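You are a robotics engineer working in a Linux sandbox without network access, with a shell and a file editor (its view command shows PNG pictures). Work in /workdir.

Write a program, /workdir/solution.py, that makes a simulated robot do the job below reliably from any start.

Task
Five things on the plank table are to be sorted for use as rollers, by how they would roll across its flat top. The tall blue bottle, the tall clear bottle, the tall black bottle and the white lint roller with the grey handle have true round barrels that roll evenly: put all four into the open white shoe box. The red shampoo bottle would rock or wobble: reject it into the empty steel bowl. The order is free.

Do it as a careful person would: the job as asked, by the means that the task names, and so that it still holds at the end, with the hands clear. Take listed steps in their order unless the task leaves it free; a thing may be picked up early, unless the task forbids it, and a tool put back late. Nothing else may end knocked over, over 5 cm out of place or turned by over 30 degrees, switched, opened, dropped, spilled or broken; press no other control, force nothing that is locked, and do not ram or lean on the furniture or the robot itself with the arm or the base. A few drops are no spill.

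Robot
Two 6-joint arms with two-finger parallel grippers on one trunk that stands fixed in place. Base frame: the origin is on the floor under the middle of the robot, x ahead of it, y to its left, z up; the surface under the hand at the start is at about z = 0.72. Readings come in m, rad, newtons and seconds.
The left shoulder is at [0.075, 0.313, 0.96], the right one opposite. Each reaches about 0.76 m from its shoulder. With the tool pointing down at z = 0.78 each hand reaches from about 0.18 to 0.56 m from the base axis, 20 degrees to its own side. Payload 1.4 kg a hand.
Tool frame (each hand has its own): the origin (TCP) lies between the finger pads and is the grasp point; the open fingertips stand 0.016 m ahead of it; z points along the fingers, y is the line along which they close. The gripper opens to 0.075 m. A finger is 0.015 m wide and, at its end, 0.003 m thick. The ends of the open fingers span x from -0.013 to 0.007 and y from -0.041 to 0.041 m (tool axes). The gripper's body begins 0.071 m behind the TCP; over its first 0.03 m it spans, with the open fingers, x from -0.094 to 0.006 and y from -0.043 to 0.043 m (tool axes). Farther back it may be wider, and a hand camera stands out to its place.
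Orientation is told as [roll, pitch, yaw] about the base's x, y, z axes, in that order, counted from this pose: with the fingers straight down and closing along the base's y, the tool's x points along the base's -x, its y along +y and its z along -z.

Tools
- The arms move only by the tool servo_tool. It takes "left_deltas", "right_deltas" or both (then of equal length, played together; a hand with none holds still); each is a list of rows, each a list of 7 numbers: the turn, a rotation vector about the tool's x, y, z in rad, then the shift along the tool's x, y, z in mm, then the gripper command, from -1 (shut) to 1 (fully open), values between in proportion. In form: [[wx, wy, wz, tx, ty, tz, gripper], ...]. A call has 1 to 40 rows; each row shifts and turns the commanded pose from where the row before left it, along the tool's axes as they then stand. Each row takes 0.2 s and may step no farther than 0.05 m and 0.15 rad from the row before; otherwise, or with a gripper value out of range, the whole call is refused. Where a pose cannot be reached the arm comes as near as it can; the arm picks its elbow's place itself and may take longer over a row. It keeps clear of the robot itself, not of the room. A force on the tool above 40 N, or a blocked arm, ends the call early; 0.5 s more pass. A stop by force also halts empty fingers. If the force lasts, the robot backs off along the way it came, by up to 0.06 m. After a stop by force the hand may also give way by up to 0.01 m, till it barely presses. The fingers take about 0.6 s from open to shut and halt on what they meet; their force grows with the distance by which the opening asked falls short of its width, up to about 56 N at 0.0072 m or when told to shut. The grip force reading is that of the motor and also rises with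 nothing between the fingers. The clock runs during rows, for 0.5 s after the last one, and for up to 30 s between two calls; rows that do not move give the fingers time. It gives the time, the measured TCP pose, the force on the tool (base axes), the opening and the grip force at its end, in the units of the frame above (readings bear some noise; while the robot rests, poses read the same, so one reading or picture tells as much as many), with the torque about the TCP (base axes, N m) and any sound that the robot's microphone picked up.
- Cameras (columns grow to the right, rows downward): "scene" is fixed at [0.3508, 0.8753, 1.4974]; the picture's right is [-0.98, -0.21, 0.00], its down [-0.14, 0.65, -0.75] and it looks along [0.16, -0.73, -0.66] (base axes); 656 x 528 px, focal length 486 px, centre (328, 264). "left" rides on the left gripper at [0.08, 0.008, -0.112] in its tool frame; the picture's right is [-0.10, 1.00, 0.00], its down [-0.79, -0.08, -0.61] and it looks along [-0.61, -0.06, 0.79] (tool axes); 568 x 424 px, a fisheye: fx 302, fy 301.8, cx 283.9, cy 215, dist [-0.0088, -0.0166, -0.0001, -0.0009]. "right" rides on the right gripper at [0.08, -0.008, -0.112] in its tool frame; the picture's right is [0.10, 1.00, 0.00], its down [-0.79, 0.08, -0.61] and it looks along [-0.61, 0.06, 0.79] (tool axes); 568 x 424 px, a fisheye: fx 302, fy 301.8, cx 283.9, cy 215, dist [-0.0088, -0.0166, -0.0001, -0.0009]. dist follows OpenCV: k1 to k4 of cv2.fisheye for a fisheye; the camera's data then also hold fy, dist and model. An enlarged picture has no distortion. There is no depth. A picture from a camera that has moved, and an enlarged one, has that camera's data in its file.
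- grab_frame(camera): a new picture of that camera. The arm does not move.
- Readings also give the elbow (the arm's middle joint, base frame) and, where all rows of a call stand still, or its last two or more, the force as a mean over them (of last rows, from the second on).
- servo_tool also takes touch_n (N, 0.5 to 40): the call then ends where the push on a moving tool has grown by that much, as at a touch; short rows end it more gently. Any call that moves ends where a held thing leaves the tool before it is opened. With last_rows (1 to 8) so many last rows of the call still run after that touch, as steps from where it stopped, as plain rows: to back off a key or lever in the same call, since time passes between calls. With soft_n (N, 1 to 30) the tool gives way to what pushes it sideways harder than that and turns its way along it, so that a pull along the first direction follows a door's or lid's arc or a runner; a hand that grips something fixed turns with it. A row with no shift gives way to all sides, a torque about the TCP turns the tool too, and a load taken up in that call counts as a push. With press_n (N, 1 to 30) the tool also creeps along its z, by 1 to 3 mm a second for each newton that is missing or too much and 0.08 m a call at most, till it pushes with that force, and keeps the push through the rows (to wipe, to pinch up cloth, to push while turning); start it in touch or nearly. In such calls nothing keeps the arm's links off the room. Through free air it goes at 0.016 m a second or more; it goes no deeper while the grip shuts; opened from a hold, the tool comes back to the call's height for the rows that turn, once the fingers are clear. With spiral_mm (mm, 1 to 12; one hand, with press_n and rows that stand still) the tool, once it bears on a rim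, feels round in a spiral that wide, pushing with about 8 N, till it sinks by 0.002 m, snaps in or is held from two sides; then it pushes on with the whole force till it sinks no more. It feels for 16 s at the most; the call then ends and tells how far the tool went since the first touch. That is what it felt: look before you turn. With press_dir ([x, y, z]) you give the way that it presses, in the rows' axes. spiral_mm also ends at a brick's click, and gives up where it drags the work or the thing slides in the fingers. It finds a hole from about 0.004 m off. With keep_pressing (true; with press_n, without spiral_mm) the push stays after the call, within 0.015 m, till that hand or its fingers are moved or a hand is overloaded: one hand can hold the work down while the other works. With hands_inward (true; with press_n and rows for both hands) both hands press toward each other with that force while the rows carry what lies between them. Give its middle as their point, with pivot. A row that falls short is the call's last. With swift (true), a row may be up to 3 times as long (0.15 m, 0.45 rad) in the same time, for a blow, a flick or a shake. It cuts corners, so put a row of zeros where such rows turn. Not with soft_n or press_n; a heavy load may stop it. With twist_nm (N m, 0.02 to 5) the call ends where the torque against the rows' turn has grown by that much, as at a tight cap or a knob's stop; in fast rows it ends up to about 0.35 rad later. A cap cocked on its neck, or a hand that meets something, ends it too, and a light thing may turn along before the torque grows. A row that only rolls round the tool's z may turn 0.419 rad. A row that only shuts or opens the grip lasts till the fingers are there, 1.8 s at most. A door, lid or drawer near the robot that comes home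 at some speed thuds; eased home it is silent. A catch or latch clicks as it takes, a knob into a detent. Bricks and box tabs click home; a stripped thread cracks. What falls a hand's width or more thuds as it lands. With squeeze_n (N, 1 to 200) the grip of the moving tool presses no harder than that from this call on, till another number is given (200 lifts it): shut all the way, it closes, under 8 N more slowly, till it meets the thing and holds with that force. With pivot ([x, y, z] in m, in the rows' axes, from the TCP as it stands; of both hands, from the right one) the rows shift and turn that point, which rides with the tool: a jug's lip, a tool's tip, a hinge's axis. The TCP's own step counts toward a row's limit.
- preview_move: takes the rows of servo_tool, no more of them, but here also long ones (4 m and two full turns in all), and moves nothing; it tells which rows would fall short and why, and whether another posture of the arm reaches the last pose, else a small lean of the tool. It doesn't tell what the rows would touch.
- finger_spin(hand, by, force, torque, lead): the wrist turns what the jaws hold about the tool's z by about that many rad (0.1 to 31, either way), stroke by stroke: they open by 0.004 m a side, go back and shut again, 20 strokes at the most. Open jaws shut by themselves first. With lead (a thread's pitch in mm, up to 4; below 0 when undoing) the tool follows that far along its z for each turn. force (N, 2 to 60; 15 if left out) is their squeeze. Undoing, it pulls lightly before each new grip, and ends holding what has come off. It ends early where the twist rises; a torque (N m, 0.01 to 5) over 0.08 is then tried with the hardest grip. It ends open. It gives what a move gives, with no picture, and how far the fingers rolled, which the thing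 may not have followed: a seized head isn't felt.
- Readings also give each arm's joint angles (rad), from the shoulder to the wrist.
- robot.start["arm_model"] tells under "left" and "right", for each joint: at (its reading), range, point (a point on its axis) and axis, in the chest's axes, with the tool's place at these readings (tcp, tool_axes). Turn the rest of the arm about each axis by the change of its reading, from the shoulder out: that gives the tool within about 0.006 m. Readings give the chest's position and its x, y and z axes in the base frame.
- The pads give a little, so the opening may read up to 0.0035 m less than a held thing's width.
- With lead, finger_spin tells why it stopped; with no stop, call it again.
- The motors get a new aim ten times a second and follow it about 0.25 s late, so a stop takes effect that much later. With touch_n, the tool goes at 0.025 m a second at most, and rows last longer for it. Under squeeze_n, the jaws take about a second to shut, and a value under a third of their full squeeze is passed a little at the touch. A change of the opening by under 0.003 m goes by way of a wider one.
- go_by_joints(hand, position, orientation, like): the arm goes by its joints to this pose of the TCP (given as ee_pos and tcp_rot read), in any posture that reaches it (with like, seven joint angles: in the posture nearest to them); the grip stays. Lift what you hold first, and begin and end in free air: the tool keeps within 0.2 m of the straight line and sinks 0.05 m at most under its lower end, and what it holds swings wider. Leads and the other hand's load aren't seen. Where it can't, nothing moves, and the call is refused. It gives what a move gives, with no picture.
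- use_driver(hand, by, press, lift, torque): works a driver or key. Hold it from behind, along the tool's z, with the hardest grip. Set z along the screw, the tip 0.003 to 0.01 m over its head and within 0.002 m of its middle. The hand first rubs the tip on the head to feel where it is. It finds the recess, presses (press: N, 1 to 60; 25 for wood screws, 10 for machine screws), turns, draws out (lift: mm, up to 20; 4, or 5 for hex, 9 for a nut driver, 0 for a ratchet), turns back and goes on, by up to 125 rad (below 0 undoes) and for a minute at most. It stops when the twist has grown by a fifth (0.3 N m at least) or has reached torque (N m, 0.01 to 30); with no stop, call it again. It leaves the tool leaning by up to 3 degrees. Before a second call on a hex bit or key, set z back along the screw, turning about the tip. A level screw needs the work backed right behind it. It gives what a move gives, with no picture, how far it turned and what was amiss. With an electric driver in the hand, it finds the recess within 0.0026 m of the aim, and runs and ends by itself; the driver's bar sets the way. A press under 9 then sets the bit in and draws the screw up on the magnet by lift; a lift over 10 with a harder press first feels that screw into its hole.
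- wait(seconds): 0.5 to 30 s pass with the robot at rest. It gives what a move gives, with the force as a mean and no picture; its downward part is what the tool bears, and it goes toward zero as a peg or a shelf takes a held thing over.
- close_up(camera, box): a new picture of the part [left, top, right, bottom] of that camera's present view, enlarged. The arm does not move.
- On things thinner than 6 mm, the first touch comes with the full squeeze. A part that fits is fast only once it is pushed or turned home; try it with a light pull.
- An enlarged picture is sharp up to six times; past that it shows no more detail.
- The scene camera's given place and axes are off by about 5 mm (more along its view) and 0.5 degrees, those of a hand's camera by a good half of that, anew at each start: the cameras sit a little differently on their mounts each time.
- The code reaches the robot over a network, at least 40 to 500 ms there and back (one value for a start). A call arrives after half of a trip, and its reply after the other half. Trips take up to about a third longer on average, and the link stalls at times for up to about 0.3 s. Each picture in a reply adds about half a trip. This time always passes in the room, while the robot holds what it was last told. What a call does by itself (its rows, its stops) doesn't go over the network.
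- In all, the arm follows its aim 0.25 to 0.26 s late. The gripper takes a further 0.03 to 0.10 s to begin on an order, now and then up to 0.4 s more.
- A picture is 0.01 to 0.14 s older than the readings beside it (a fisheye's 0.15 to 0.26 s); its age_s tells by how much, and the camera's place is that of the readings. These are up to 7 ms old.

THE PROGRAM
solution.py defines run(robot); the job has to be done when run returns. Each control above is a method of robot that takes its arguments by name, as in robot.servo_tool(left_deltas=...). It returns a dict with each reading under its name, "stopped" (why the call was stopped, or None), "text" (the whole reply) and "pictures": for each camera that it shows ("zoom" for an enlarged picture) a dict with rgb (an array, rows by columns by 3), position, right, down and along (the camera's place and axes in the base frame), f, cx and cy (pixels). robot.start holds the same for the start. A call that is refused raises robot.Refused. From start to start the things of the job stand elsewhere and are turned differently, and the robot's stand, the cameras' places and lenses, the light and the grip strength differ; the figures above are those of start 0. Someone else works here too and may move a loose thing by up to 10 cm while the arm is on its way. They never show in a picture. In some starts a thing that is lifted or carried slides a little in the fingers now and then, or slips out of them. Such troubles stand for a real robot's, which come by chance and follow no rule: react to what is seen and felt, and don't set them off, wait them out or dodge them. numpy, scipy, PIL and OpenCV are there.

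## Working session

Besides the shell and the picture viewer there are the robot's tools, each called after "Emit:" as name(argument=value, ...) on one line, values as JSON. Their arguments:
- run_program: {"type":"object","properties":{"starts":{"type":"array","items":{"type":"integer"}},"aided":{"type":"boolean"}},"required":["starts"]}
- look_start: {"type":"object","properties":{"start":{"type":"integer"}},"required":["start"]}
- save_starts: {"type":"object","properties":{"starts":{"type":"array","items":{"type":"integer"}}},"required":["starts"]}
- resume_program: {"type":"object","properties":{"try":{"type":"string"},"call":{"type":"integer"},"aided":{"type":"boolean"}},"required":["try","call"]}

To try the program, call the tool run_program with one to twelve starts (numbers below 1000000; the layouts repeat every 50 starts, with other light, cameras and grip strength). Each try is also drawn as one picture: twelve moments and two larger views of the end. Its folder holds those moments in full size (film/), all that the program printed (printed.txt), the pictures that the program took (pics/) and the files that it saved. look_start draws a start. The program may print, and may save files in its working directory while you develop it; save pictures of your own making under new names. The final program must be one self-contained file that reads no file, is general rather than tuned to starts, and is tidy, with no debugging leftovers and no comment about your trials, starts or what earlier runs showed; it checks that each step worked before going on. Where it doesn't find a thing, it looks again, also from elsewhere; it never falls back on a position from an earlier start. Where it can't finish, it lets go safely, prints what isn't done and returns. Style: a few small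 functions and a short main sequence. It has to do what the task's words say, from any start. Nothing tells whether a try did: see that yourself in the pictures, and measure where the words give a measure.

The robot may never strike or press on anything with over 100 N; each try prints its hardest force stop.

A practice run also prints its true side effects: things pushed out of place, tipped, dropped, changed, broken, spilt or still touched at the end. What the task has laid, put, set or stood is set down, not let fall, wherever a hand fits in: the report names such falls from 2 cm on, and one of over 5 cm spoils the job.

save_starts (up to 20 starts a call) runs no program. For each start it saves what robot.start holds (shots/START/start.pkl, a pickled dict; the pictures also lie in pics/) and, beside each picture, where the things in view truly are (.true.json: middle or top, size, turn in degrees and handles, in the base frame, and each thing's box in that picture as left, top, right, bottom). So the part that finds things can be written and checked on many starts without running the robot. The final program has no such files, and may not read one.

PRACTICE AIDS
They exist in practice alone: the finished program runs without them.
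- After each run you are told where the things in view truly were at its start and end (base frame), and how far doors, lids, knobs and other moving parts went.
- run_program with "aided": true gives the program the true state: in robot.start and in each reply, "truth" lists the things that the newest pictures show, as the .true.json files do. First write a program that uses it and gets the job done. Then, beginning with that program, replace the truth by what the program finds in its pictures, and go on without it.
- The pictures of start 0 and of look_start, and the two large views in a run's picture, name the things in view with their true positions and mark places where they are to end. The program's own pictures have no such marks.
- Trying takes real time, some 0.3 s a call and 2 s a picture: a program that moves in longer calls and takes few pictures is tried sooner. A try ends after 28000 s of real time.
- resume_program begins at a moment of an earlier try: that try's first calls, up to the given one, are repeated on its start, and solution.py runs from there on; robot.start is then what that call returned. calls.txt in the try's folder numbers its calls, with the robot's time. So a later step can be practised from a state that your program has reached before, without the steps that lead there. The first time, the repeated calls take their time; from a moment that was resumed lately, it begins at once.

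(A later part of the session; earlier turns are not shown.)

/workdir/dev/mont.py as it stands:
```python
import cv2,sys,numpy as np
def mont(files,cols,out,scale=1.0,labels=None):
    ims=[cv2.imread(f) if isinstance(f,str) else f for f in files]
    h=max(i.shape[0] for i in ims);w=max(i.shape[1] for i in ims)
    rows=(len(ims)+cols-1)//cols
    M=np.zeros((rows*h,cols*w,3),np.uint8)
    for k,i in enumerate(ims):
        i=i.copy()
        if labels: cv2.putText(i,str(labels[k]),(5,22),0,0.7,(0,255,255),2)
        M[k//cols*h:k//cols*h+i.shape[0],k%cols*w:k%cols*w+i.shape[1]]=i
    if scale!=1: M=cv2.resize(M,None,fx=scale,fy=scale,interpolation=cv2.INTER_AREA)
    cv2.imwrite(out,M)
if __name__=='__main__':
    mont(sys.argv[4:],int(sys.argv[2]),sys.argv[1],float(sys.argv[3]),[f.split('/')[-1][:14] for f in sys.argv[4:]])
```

View /workdir/dev/m1.png

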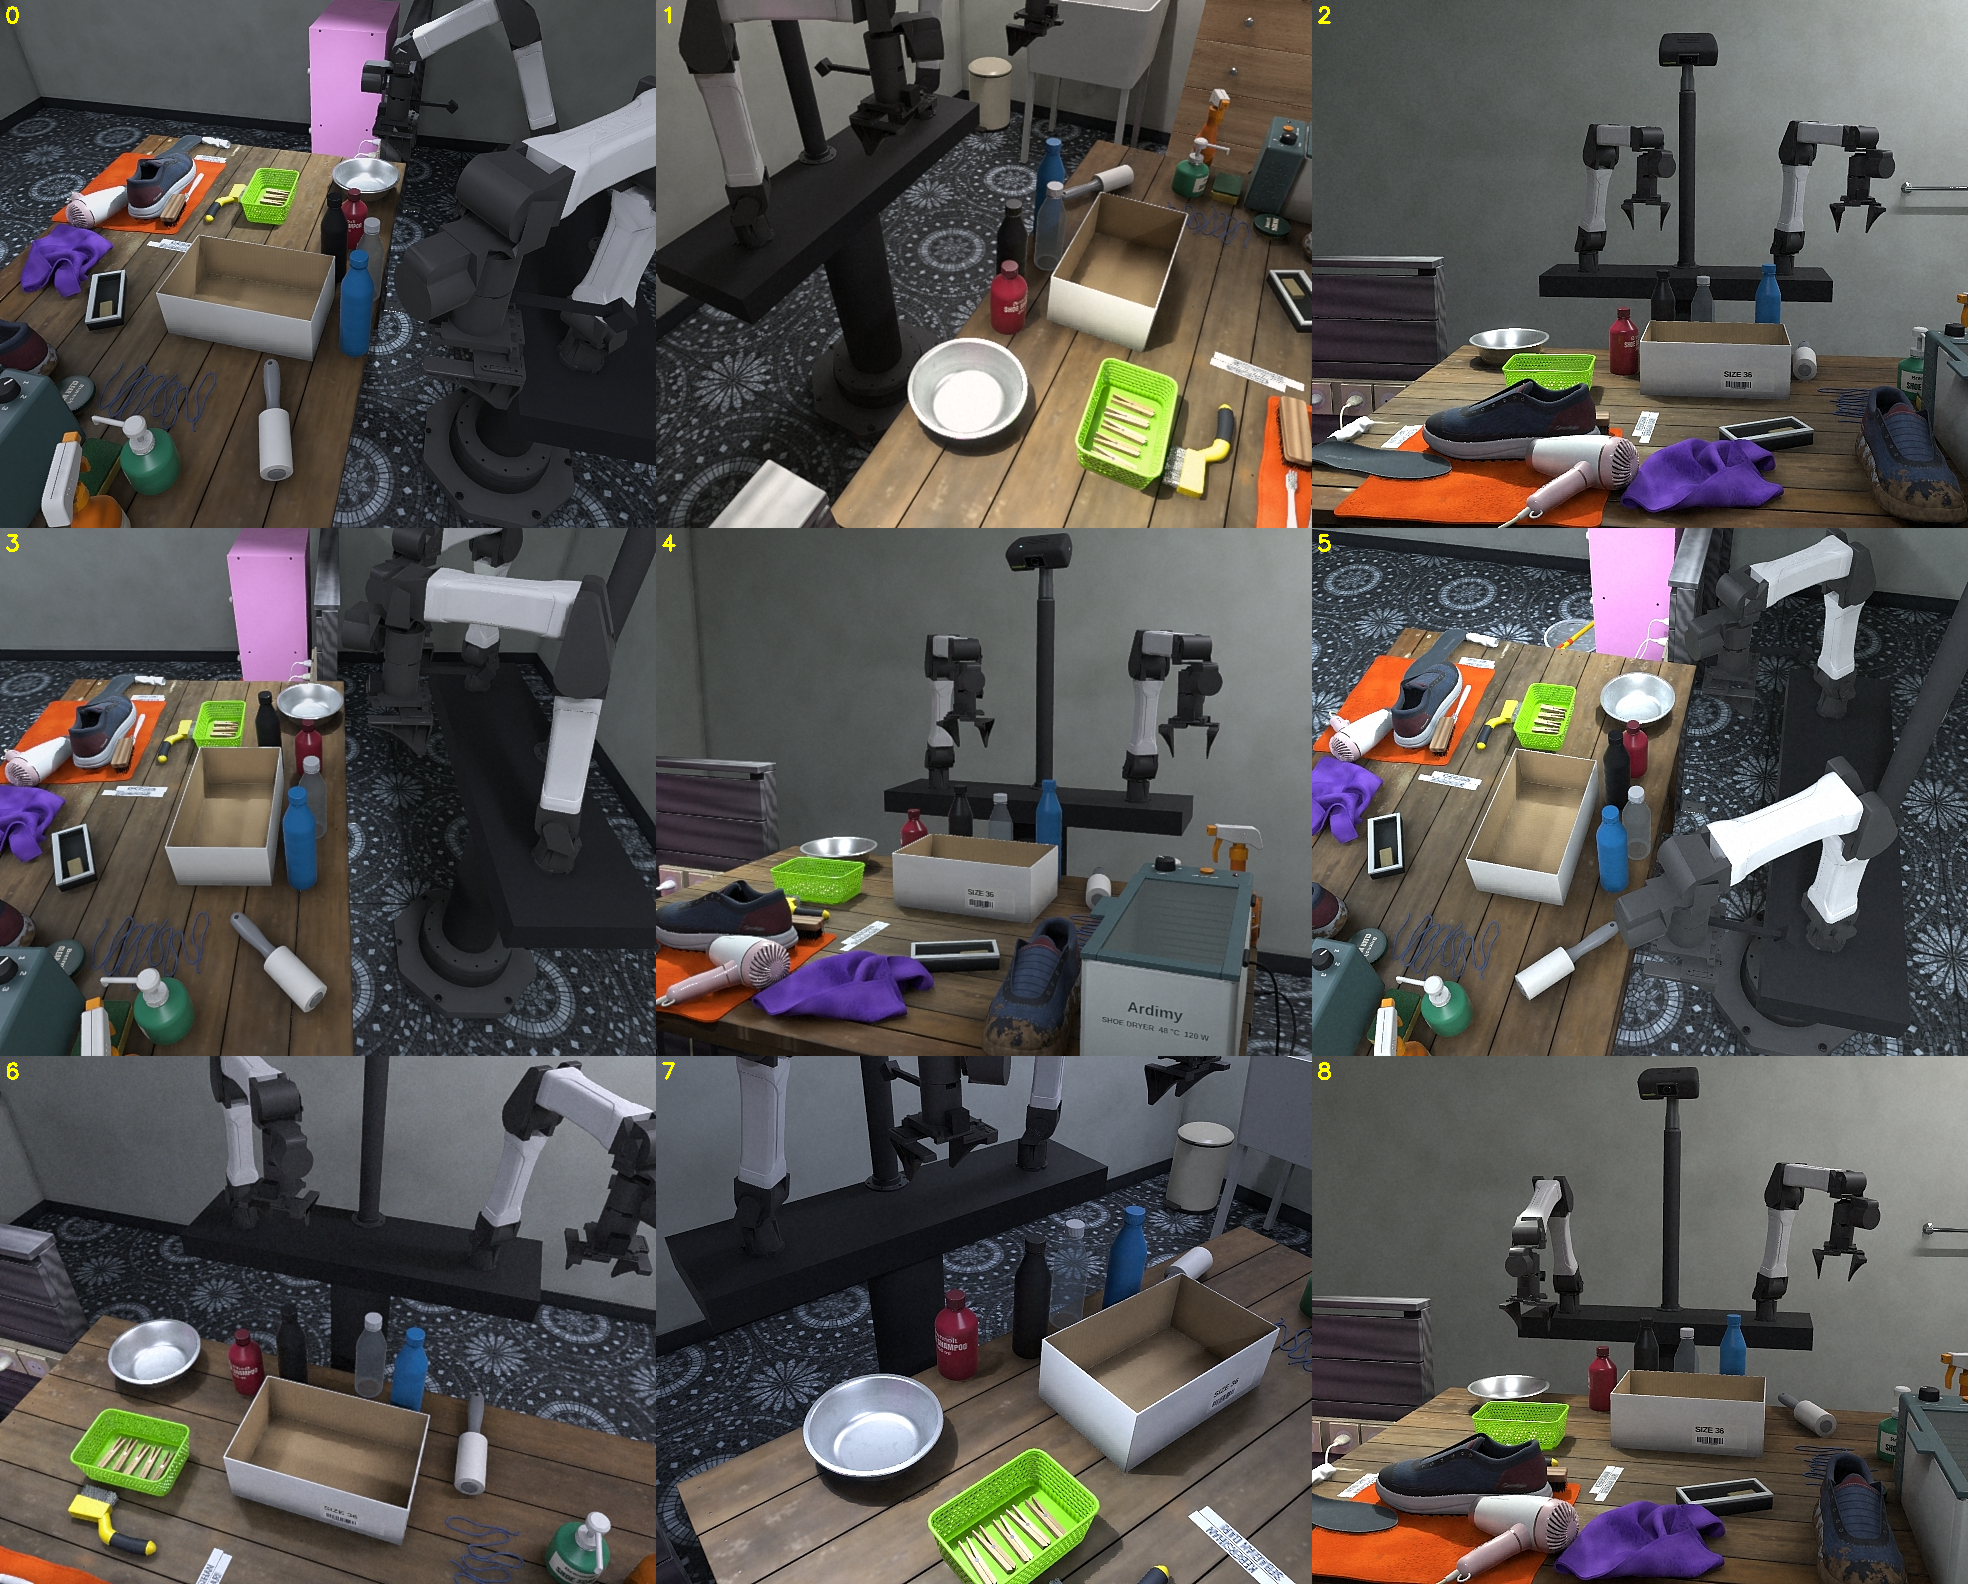

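View /workdir/dev/m2.png

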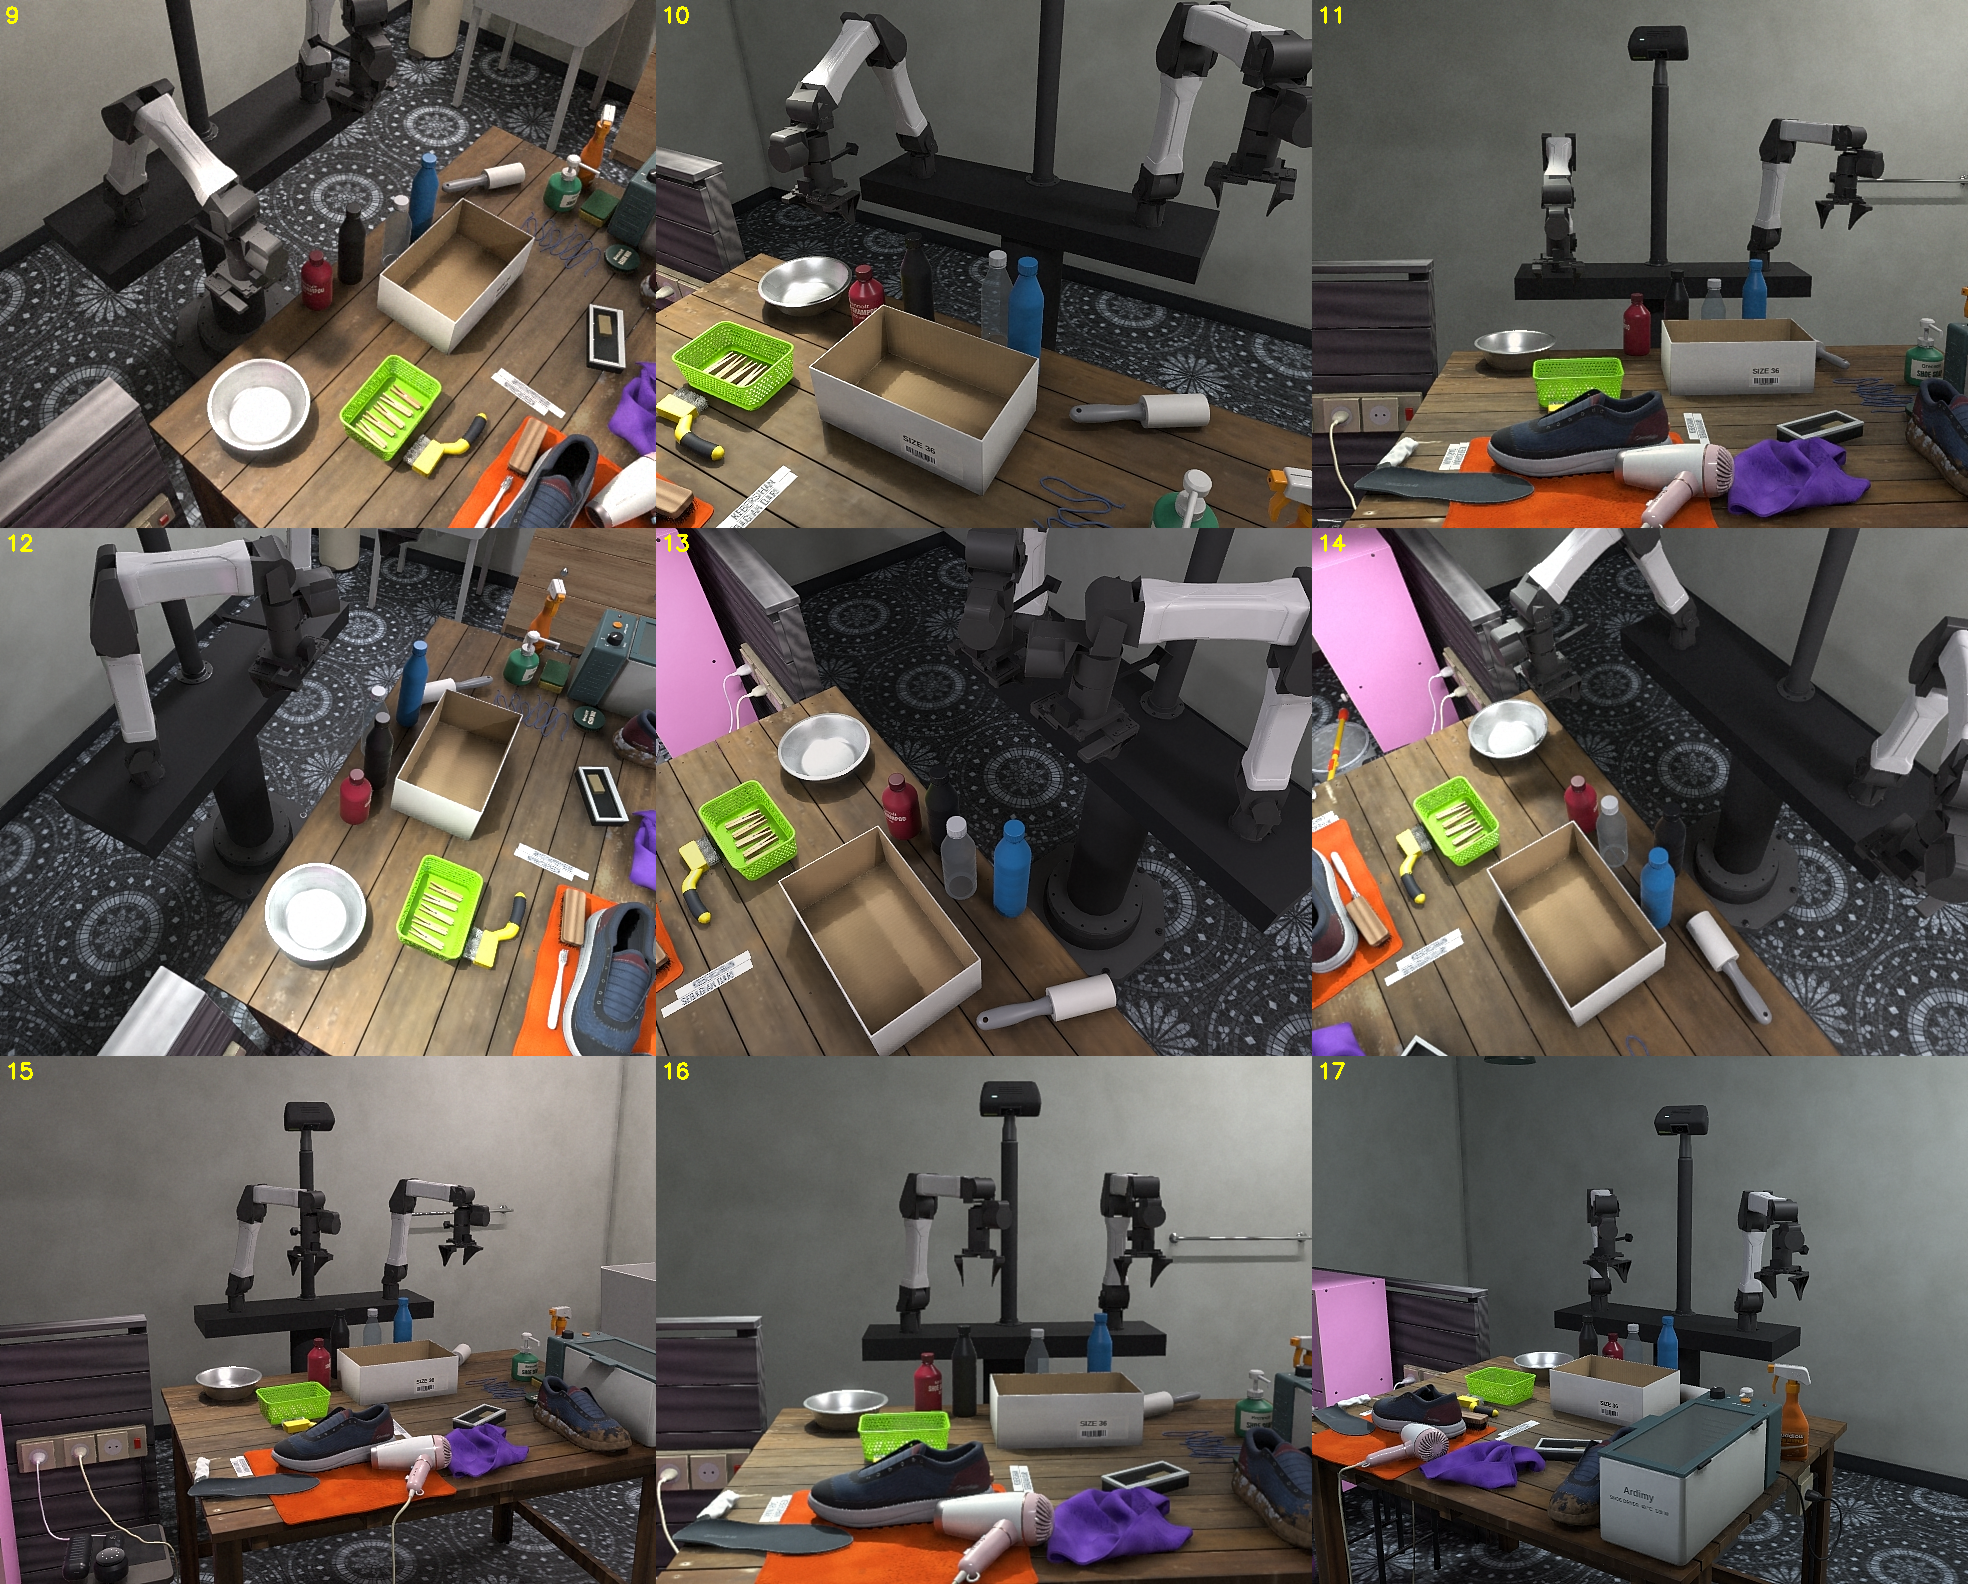

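View /workdir/dev/m3.png

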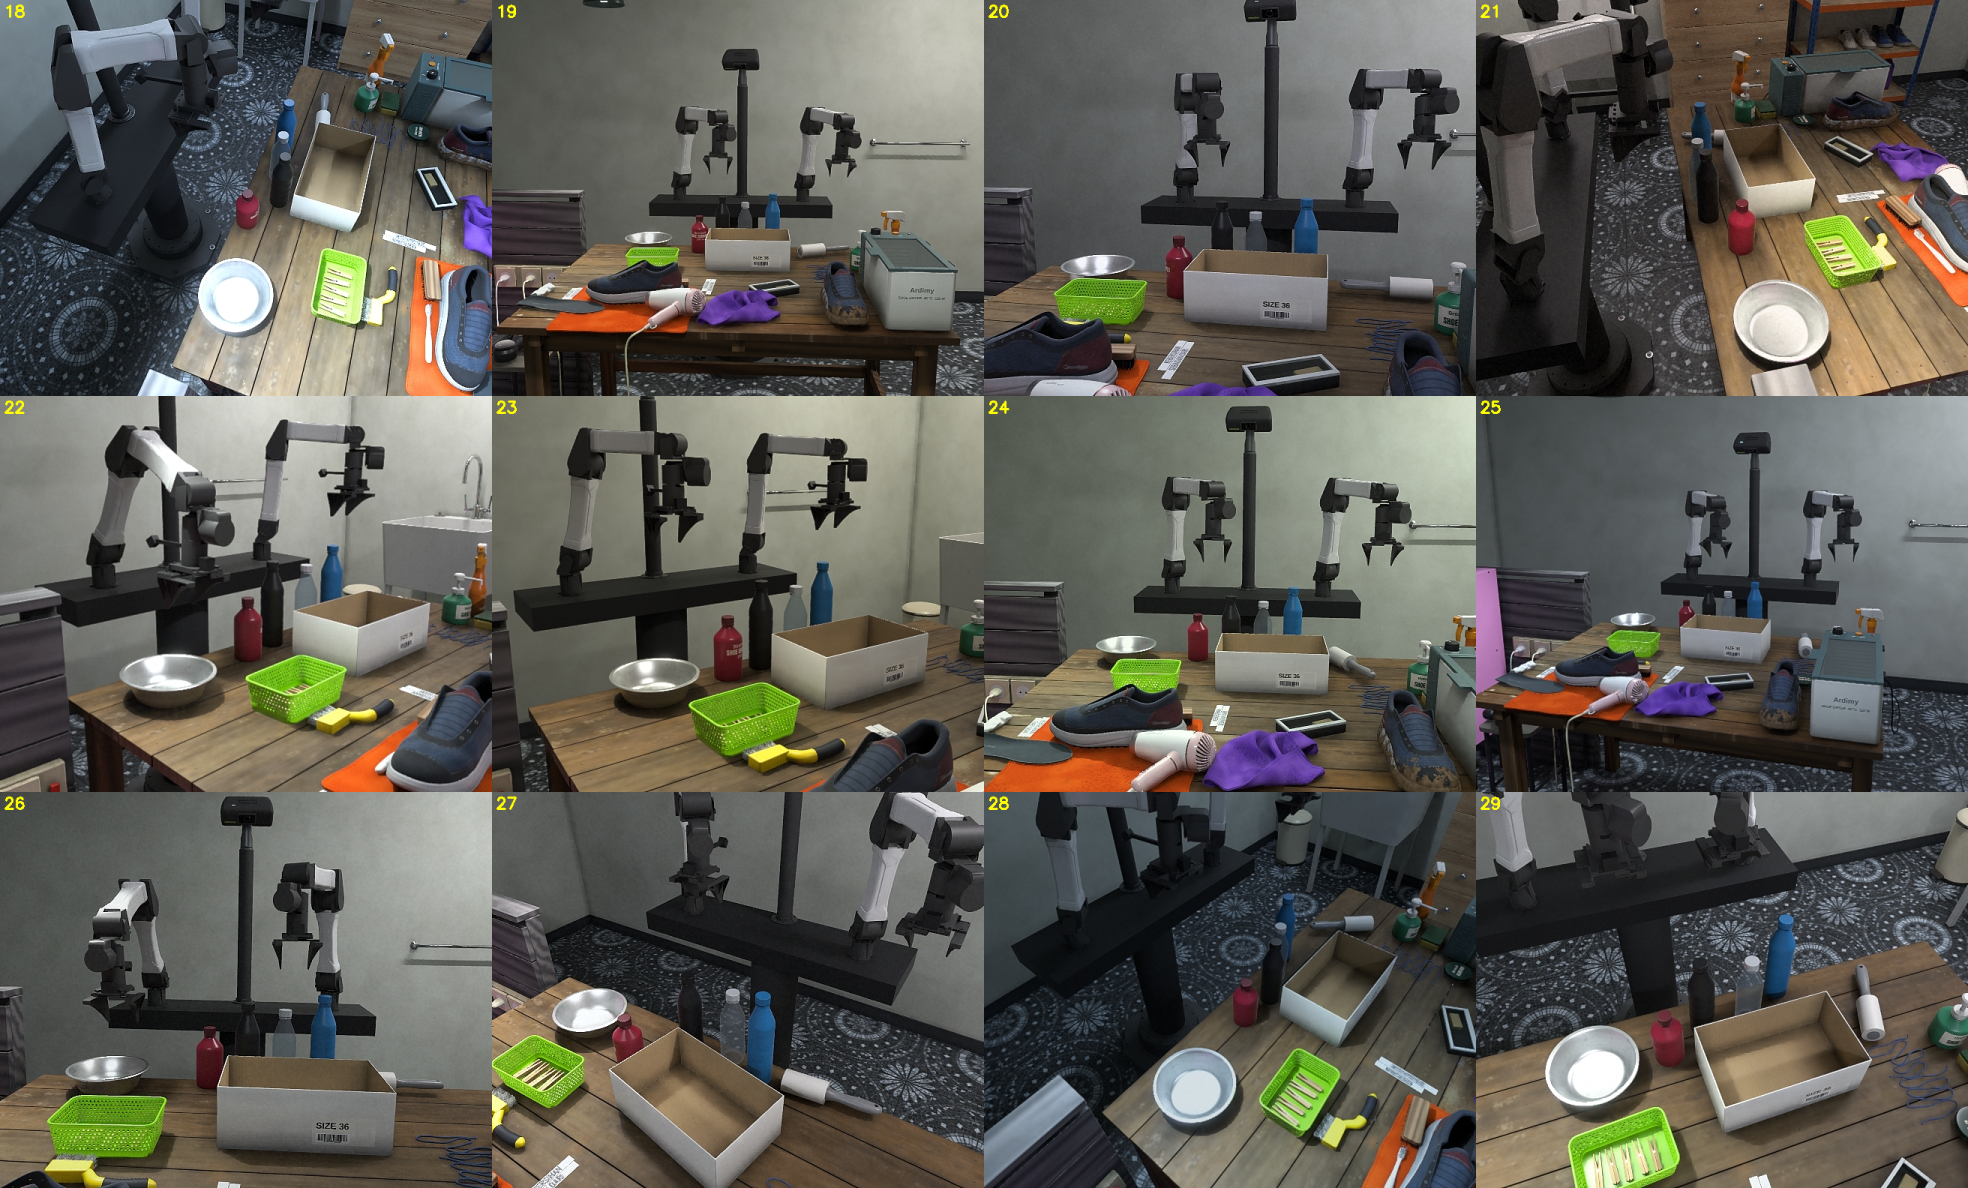

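Emit:
look_start(start=13)

```text
t: 0.0
left_ee_pos: [0.2559, 0.0977, 1.0269]
left_tcp_rot: [0.005, -0.007, -0.002]
left_wrist_force: [-0.5, 0.3, -0.3]
left_moment: [-0.01, -0.02, 0.01]
left_gripper_width: 0.075
left_grasp_force: 0.1
left_joint angles: [0.705, 0.175, 0.0, 1.447, 1.518, 1.578, 0.702]
left_elbow: [0.11, 0.2569, 1.2198]
right_ee_pos: [0.2525, -0.1068, 1.0274]
right_tcp_rot: [0.002, -0.009, 0.0]
right_wrist_force: [0.1, 0.2, -0.7]
right_moment: [0.03, -0.03, -0.01]
right_gripper_width: 0.075
right_grasp_force: 0.1
right_joint angles: [0.688, 0.136, 0.0, 1.491, 1.51, 1.574, 0.688]
right_elbow: [0.103, -0.265, 1.222]
chest position: [0.0001, -0.0001, 0.9598]
chest axes: [[1.0, 0.0004, 0.0], [-0.0004, 1.0, 0.0], [0.0, 0.0, 1.0]]
pictures: runs/003_start13/pics/000_scene.png, runs/003_start13/pics/000_right.png, runs/003_start13/pics/000_left.png
```

```bash
cd /workdir && python3 -c "
import sys; sys.path.insert(0,'dev')
from mont import mont
S=[3,4,9,13,17,28]
mont([f'shots/{s}/pics/000_{c}.png' for s in S for c in ('right','left')],4,'dev/m1.png',0.85,[f'{s}{c}' for s in S for c in 'RL'])
"; ls
```

```text
dev
pics
runs
shots
start0
```

View /workdir/dev/m1.png

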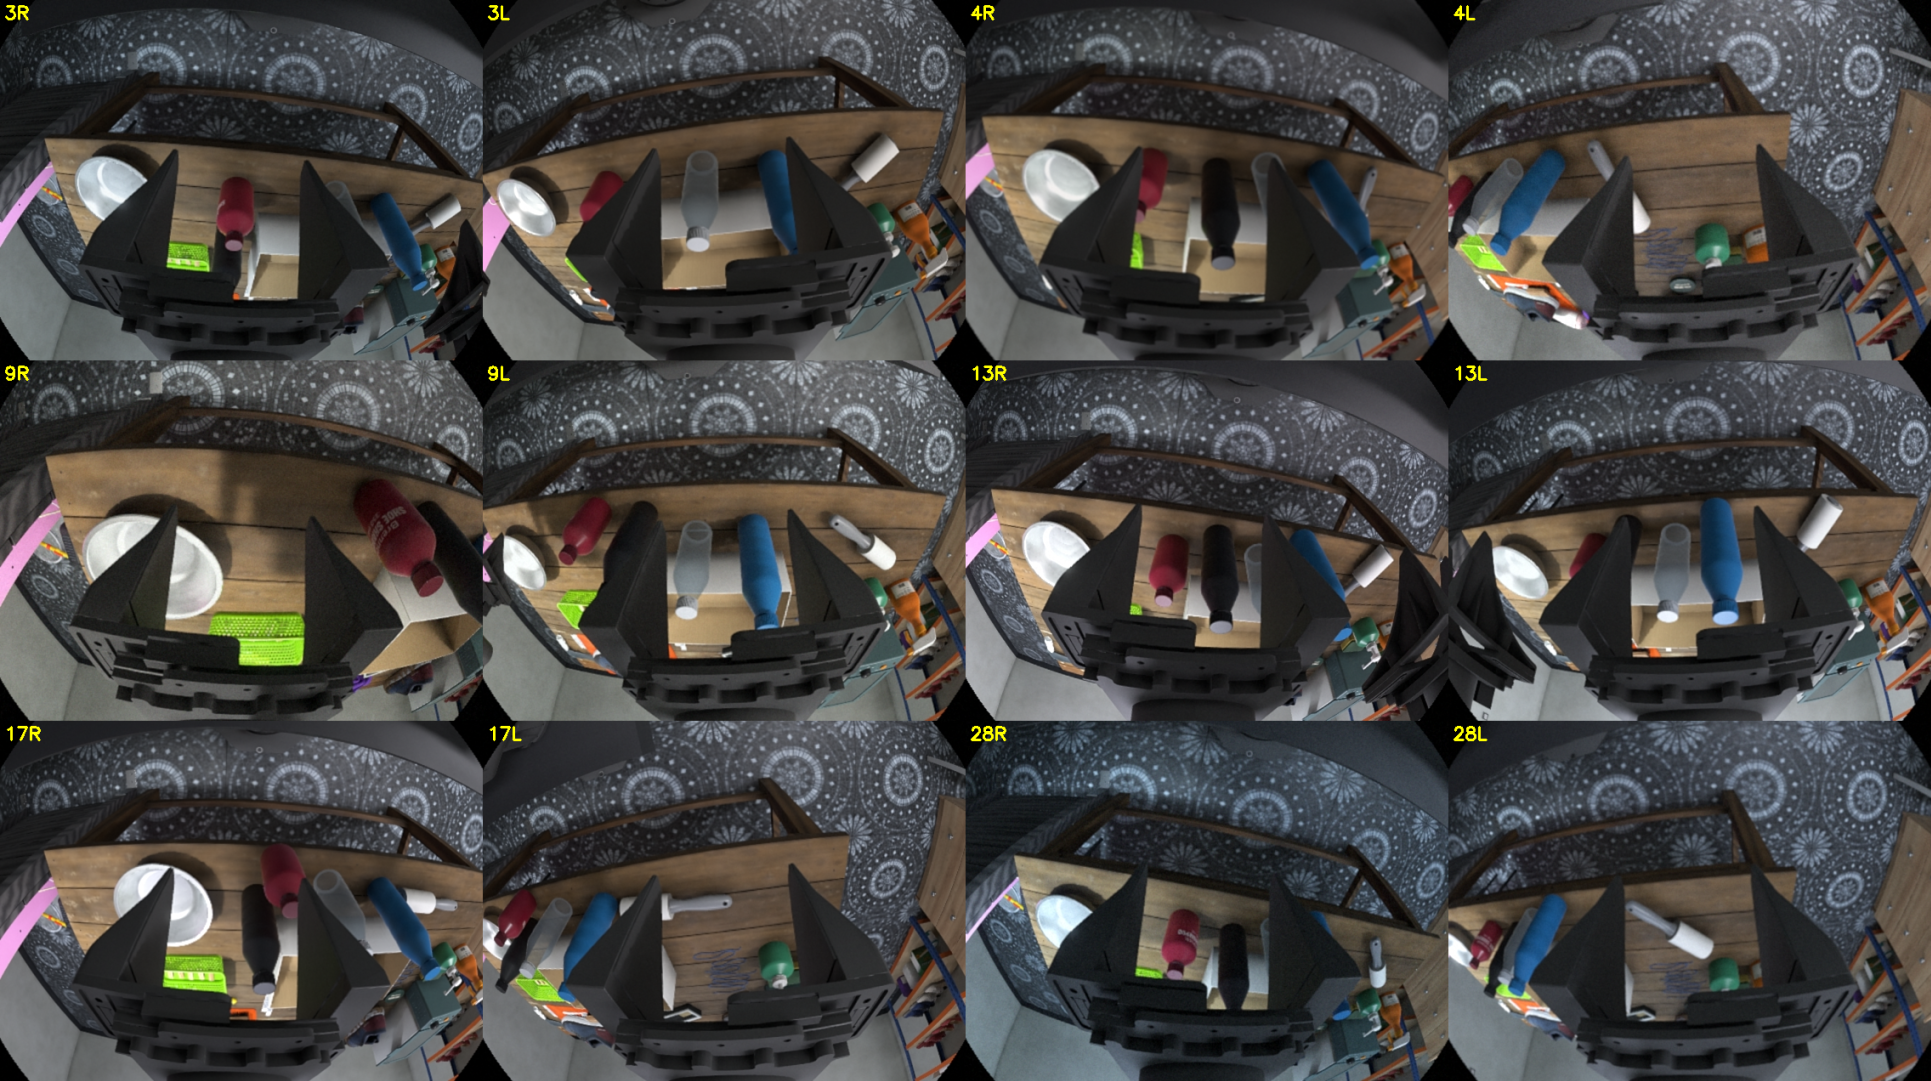

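View /workdir/runs/003_start13/pics/000_scene.png

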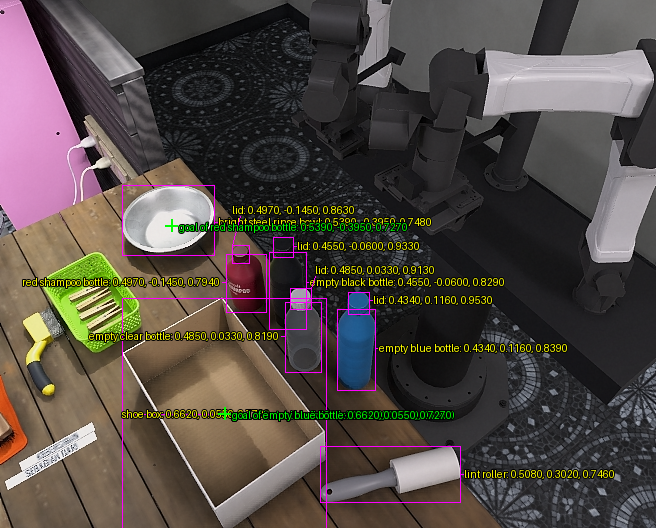

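```bash
cd /workdir && python3 - <<'E'
import json
for s,c in ((9,'right'),(13,'left'),(13,'right')):
    t=json.load(open(f'shots/{s}/pics/000_{c}.true.json'))
    print(s,c)
    for o in t['things']: print('  ',o['name'],o['centre'],o.get('box'))
E
python3 - <<'E'
import cv2,json
import numpy as np
out=[]
for s,c,b in ((9,'right',(420,120,568,300)),(13,'left',(220,150,368,330)),(9,'left',(200,160,348,340))):
    im=cv2.imread(f'/workdir/shots/{s}/pics/000_{c}.png')
    im=(255*(im/255.)**0.7).astype(np.uint8)
    out.append(cv2.resize(im[b[1]:b[3],b[0]:b[2]],None,fx=4,fy=4,interpolation=cv2.INTER_CUBIC))
cv2.imwrite('/workdir/dev/m1.png',np.hstack(out))
E
```

```text
9 right
   lint roller [0.526, 0.438, 0.746] [597, 211, 612, 260]
   shoe box [0.662, 0.105, 0.778] [421, 233, 593, 375]
   empty black bottle [0.464, -0.019, 0.829] [476, 163, 598, 353]
   empty clear bottle [0.513, 0.083, 0.819] [578, 265, 592, 300]
   empty blue bottle [0.501, 0.194, 0.839] [542, 202, 612, 336]
   red shampoo bottle [0.452, -0.121, 0.794] [413, 136, 511, 266]
   bright steel rinse bowl [0.562, -0.409, 0.748] [97, 179, 263, 307]
   lid [0.452, -0.121, 0.863] [484, 239, 523, 280]
   lid [0.501, 0.194, 0.953] None
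   lid [0.513, 0.083, 0.913] None
   lid [0.464, -0.019, 0.933] [565, 297, 602, 343]
   green basket [0.752, -0.244, 0.751] [245, 294, 360, 359]
   clothes peg jaw [0.755, -0.277, 0.729] None
   clothes peg [0.751, -0.27, 0.729] None
   clothes peg jaw [0.758, -0.304, 0.729] None
   clothes peg [0.754, -0.297, 0.729] None
13 left
   lint roller [0.508, 0.302, 0.746] [409, 155, 465, 226]
   shoe box [0.662, 0.055, 0.778] [214, 233, 374, 337]
   empty black bottle [0.455, -0.06, 0.829] [190, 180, 229, 250]
   empty clear bottle [0.485, 0.033, 0.819] [241, 192, 285, 290]
   empty blue bottle [0.434, 0.116, 0.839] [296, 162, 347, 290]
   red shampoo bottle [0.497, -0.145, 0.794] [141, 202, 188, 259]
   bright steel rinse bowl [0.539, -0.395, 0.748] [52, 215, 119, 283]
   lid [0.434, 0.116, 0.953] [310, 282, 342, 311]
   lid [0.455, -0.06, 0.933] None
   lid [0.485, 0.033, 0.913] [246, 285, 271, 309]
   lid [0.497, -0.145, 0.863] None
13 right
   lint roller [0.508, 0.302, 0.746] [443, 216, 503, 279]
   shoe box [0.662, 0.055, 0.778] [256, 252, 350, 340]
   empty black bottle [0.455, -0.06, 0.829] [277, 192, 323, 303]
   empty clear bottle [0.485, 0.033, 0.819] [327, 216, 349, 301]
   empty blue bottle [0.434, 0.116, 0.839] [378, 198, 449, 289]
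   red shampoo bottle [0.497, -0.145, 0.794] [215, 204, 264, 276]
   bright steel rinse bowl [0.539, -0.395, 0.748] [67, 188, 149, 271]
   lid [0.434, 0.116, 0.953] [432, 307, 456, 331]
   lid [0.455, -0.06, 0.933] [286, 295, 315, 322]
   lid [0.485, 0.033, 0.913] None
   lid [0.497, -0.145, 0.863] [222, 268, 245, 291]
```

View /workdir/dev/m1.png

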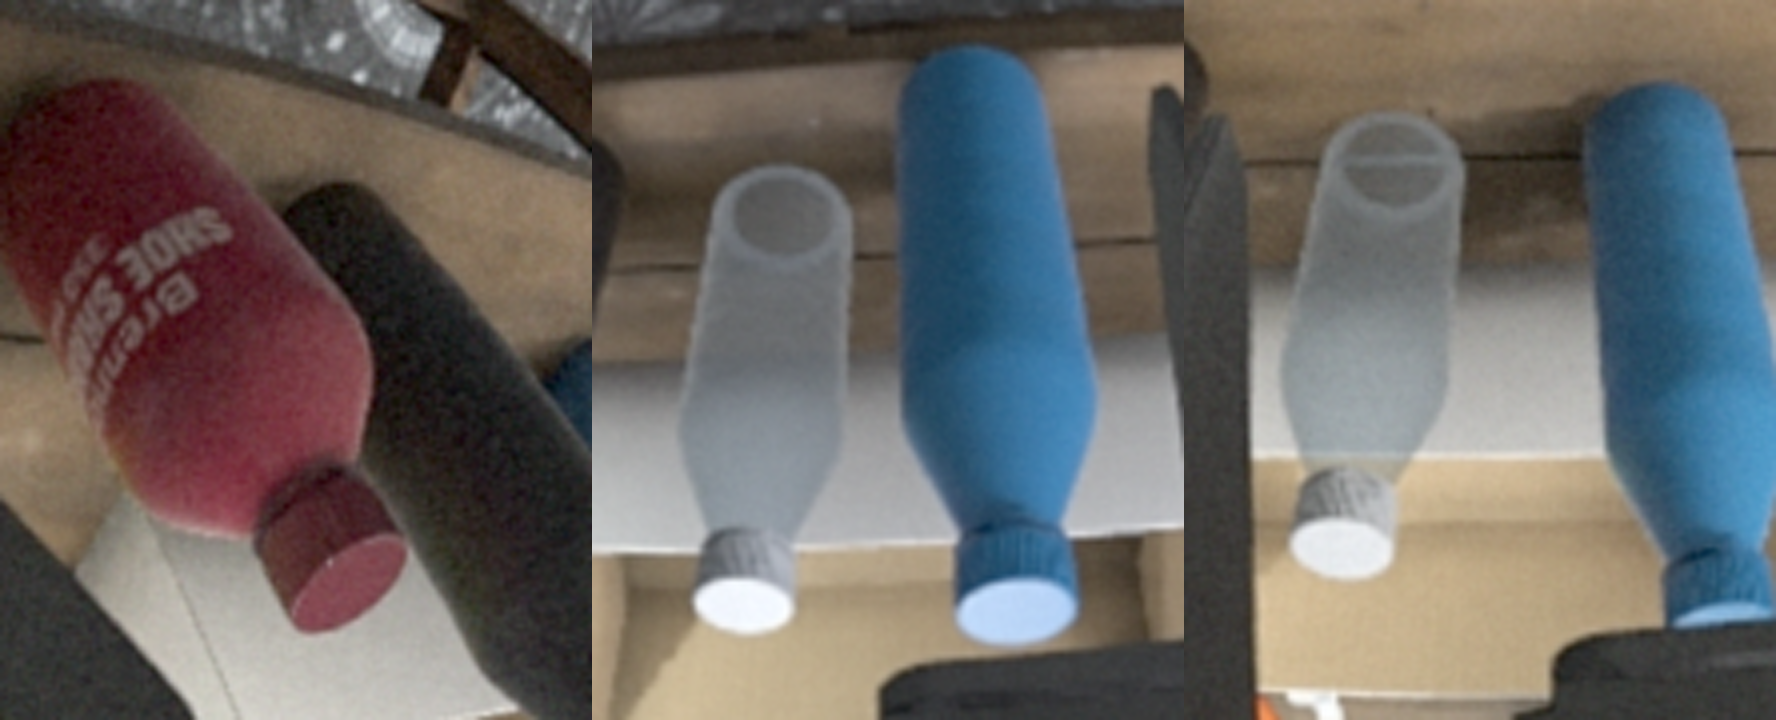

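```bash
cd /workdir && cat > dev/base.py <<'E'
import pickle, time
import numpy as np
import cv2
from scipy.spatial.transform import Rotation as Rot

DOWN = np.diag([-1.0, 1.0, -1.0])
SIDE = {"left": 1.0, "right": -1.0}

def read_pose(r, hand):
    return np.array(r[hand + "_ee_pos"]), Rot.from_euler("xyz", r[hand + "_tcp_rot"]).as_matrix() @ DOWN

def tool_axes(heading, lean, roll=0.0):
    return Rot.from_euler("ZYZ", [heading, -lean, roll]).as_matrix() @ DOWN

def rows_to(p0, R0, p1, R1, grip, step=0.04, turn=0.14):
    w = Rot.from_matrix(R0.T @ R1).as_rotvec()
    n = int(max(1, np.ceil(np.linalg.norm(p1 - p0) / step), np.ceil(np.linalg.norm(w) / turn)))
    rows = []
    for k in range(n):
        Rk = R0 @ Rot.from_rotvec(w * k / n).as_matrix()
        rows.append([*(w / n), *(Rk.T @ (p1 - p0) / n * 1000), grip])
    return [[float(v) for v in r] for r in rows]

def project(cam, P):
    d = np.asarray(P) - cam["position"]
    x, y, z = d @ cam["right"], d @ cam["down"], d @ cam["along"]
    if cam.get("model") == "fisheye":
        r = np.hypot(x, y) + 1e-9
        t = np.arctan2(r, z)
        k = cam["dist"]
        s = t * (1 + k[0] * t**2 + k[1] * t**4 + k[2] * t**6 + k[3] * t**8) / r
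    else:
        s = 1 / np.maximum(z, 1e-3)
    return np.stack([cam["cx"] + cam["f"] * s * x, cam["cy"] + cam.get("fy", cam["f"]) * s * y], -1)
E
cat dev/base.py > solution.py; cat >> solution.py <<'E'

def run(robot):
    log = []
    s = robot.start
    sc = s["pictures"]["scene"]
    for o in s["truth"]:
        if o["name"] in ("lint roller", "empty blue bottle", "empty clear bottle", "empty black bottle", "red shampoo bottle", "bright steel rinse bowl"):
            c = project(sc, o["centre"])
            h = 0.14 * sc["f"] / np.linalg.norm(np.array(o["centre"]) - sc["position"])
            r = robot.close_up(camera="scene", box=[int(c[0] - h), int(c[1] - h), int(c[0] + h), int(c[1] + h)])
            log.append((o["name"], r))
            print(o["name"], r["t"] if "t" in r else None, r["pictures"]["zoom"]["rgb"].shape, list(r.keys()))
    hand = "left"
    p, R = read_pose(s, hand)
    for tp, tR in [([0.33, 0.3, 1.1], tool_axes(0, 0.6)), ([0.33, 0.3, 1.1], tool_axes(0, 0.6)), ([0.33, 0.3, 1.1], tool_axes(0, 0.6)), ([0.5, 0.3, 1.1], tool_axes(0, 1.0)), ([0.5, 0.3, 1.1], tool_axes(0, 1.0, 1.57)), ([0.5, 0.3, 1.1], tool_axes(0, 1.57, 0)), ([0.75, 0.2, 1.05], tool_axes(-0.15, 1.4, 0))]:
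        tp = np.array(tp)
        t0 = time.time()
        r = robot.servo_tool(left_deltas=rows_to(p, R, tp, tR, 1.0))
        p, R = tp, tR
        mp, mR = read_pose(r, hand)
        print("t", r["t"], "real", round(time.time() - t0, 1), "err", ((mp - tp) * 1000).round(1), np.degrees(Rot.from_matrix(mR @ tR.T).as_rotvec()).round(1), r["stopped"], list(r["pictures"]), r["left_wrist_force"])
        log.append(("move", r))
        c = project(sc, mp - 0.1 * mR[:, 2])
        h = 0.2 * sc["f"] / np.linalg.norm(mp - sc["position"])
        try:
            log.append(("hand", robot.close_up(camera="scene", box=[int(c[0] - h), int(c[1] - h), int(c[0] + h), int(c[1] + h)])))
        except robot.Refused as e:
            print(e)
    print(r["text"])
    pickle.dump(log, open("log.pkl", "wb"))
E
```

```text
(no output)
```

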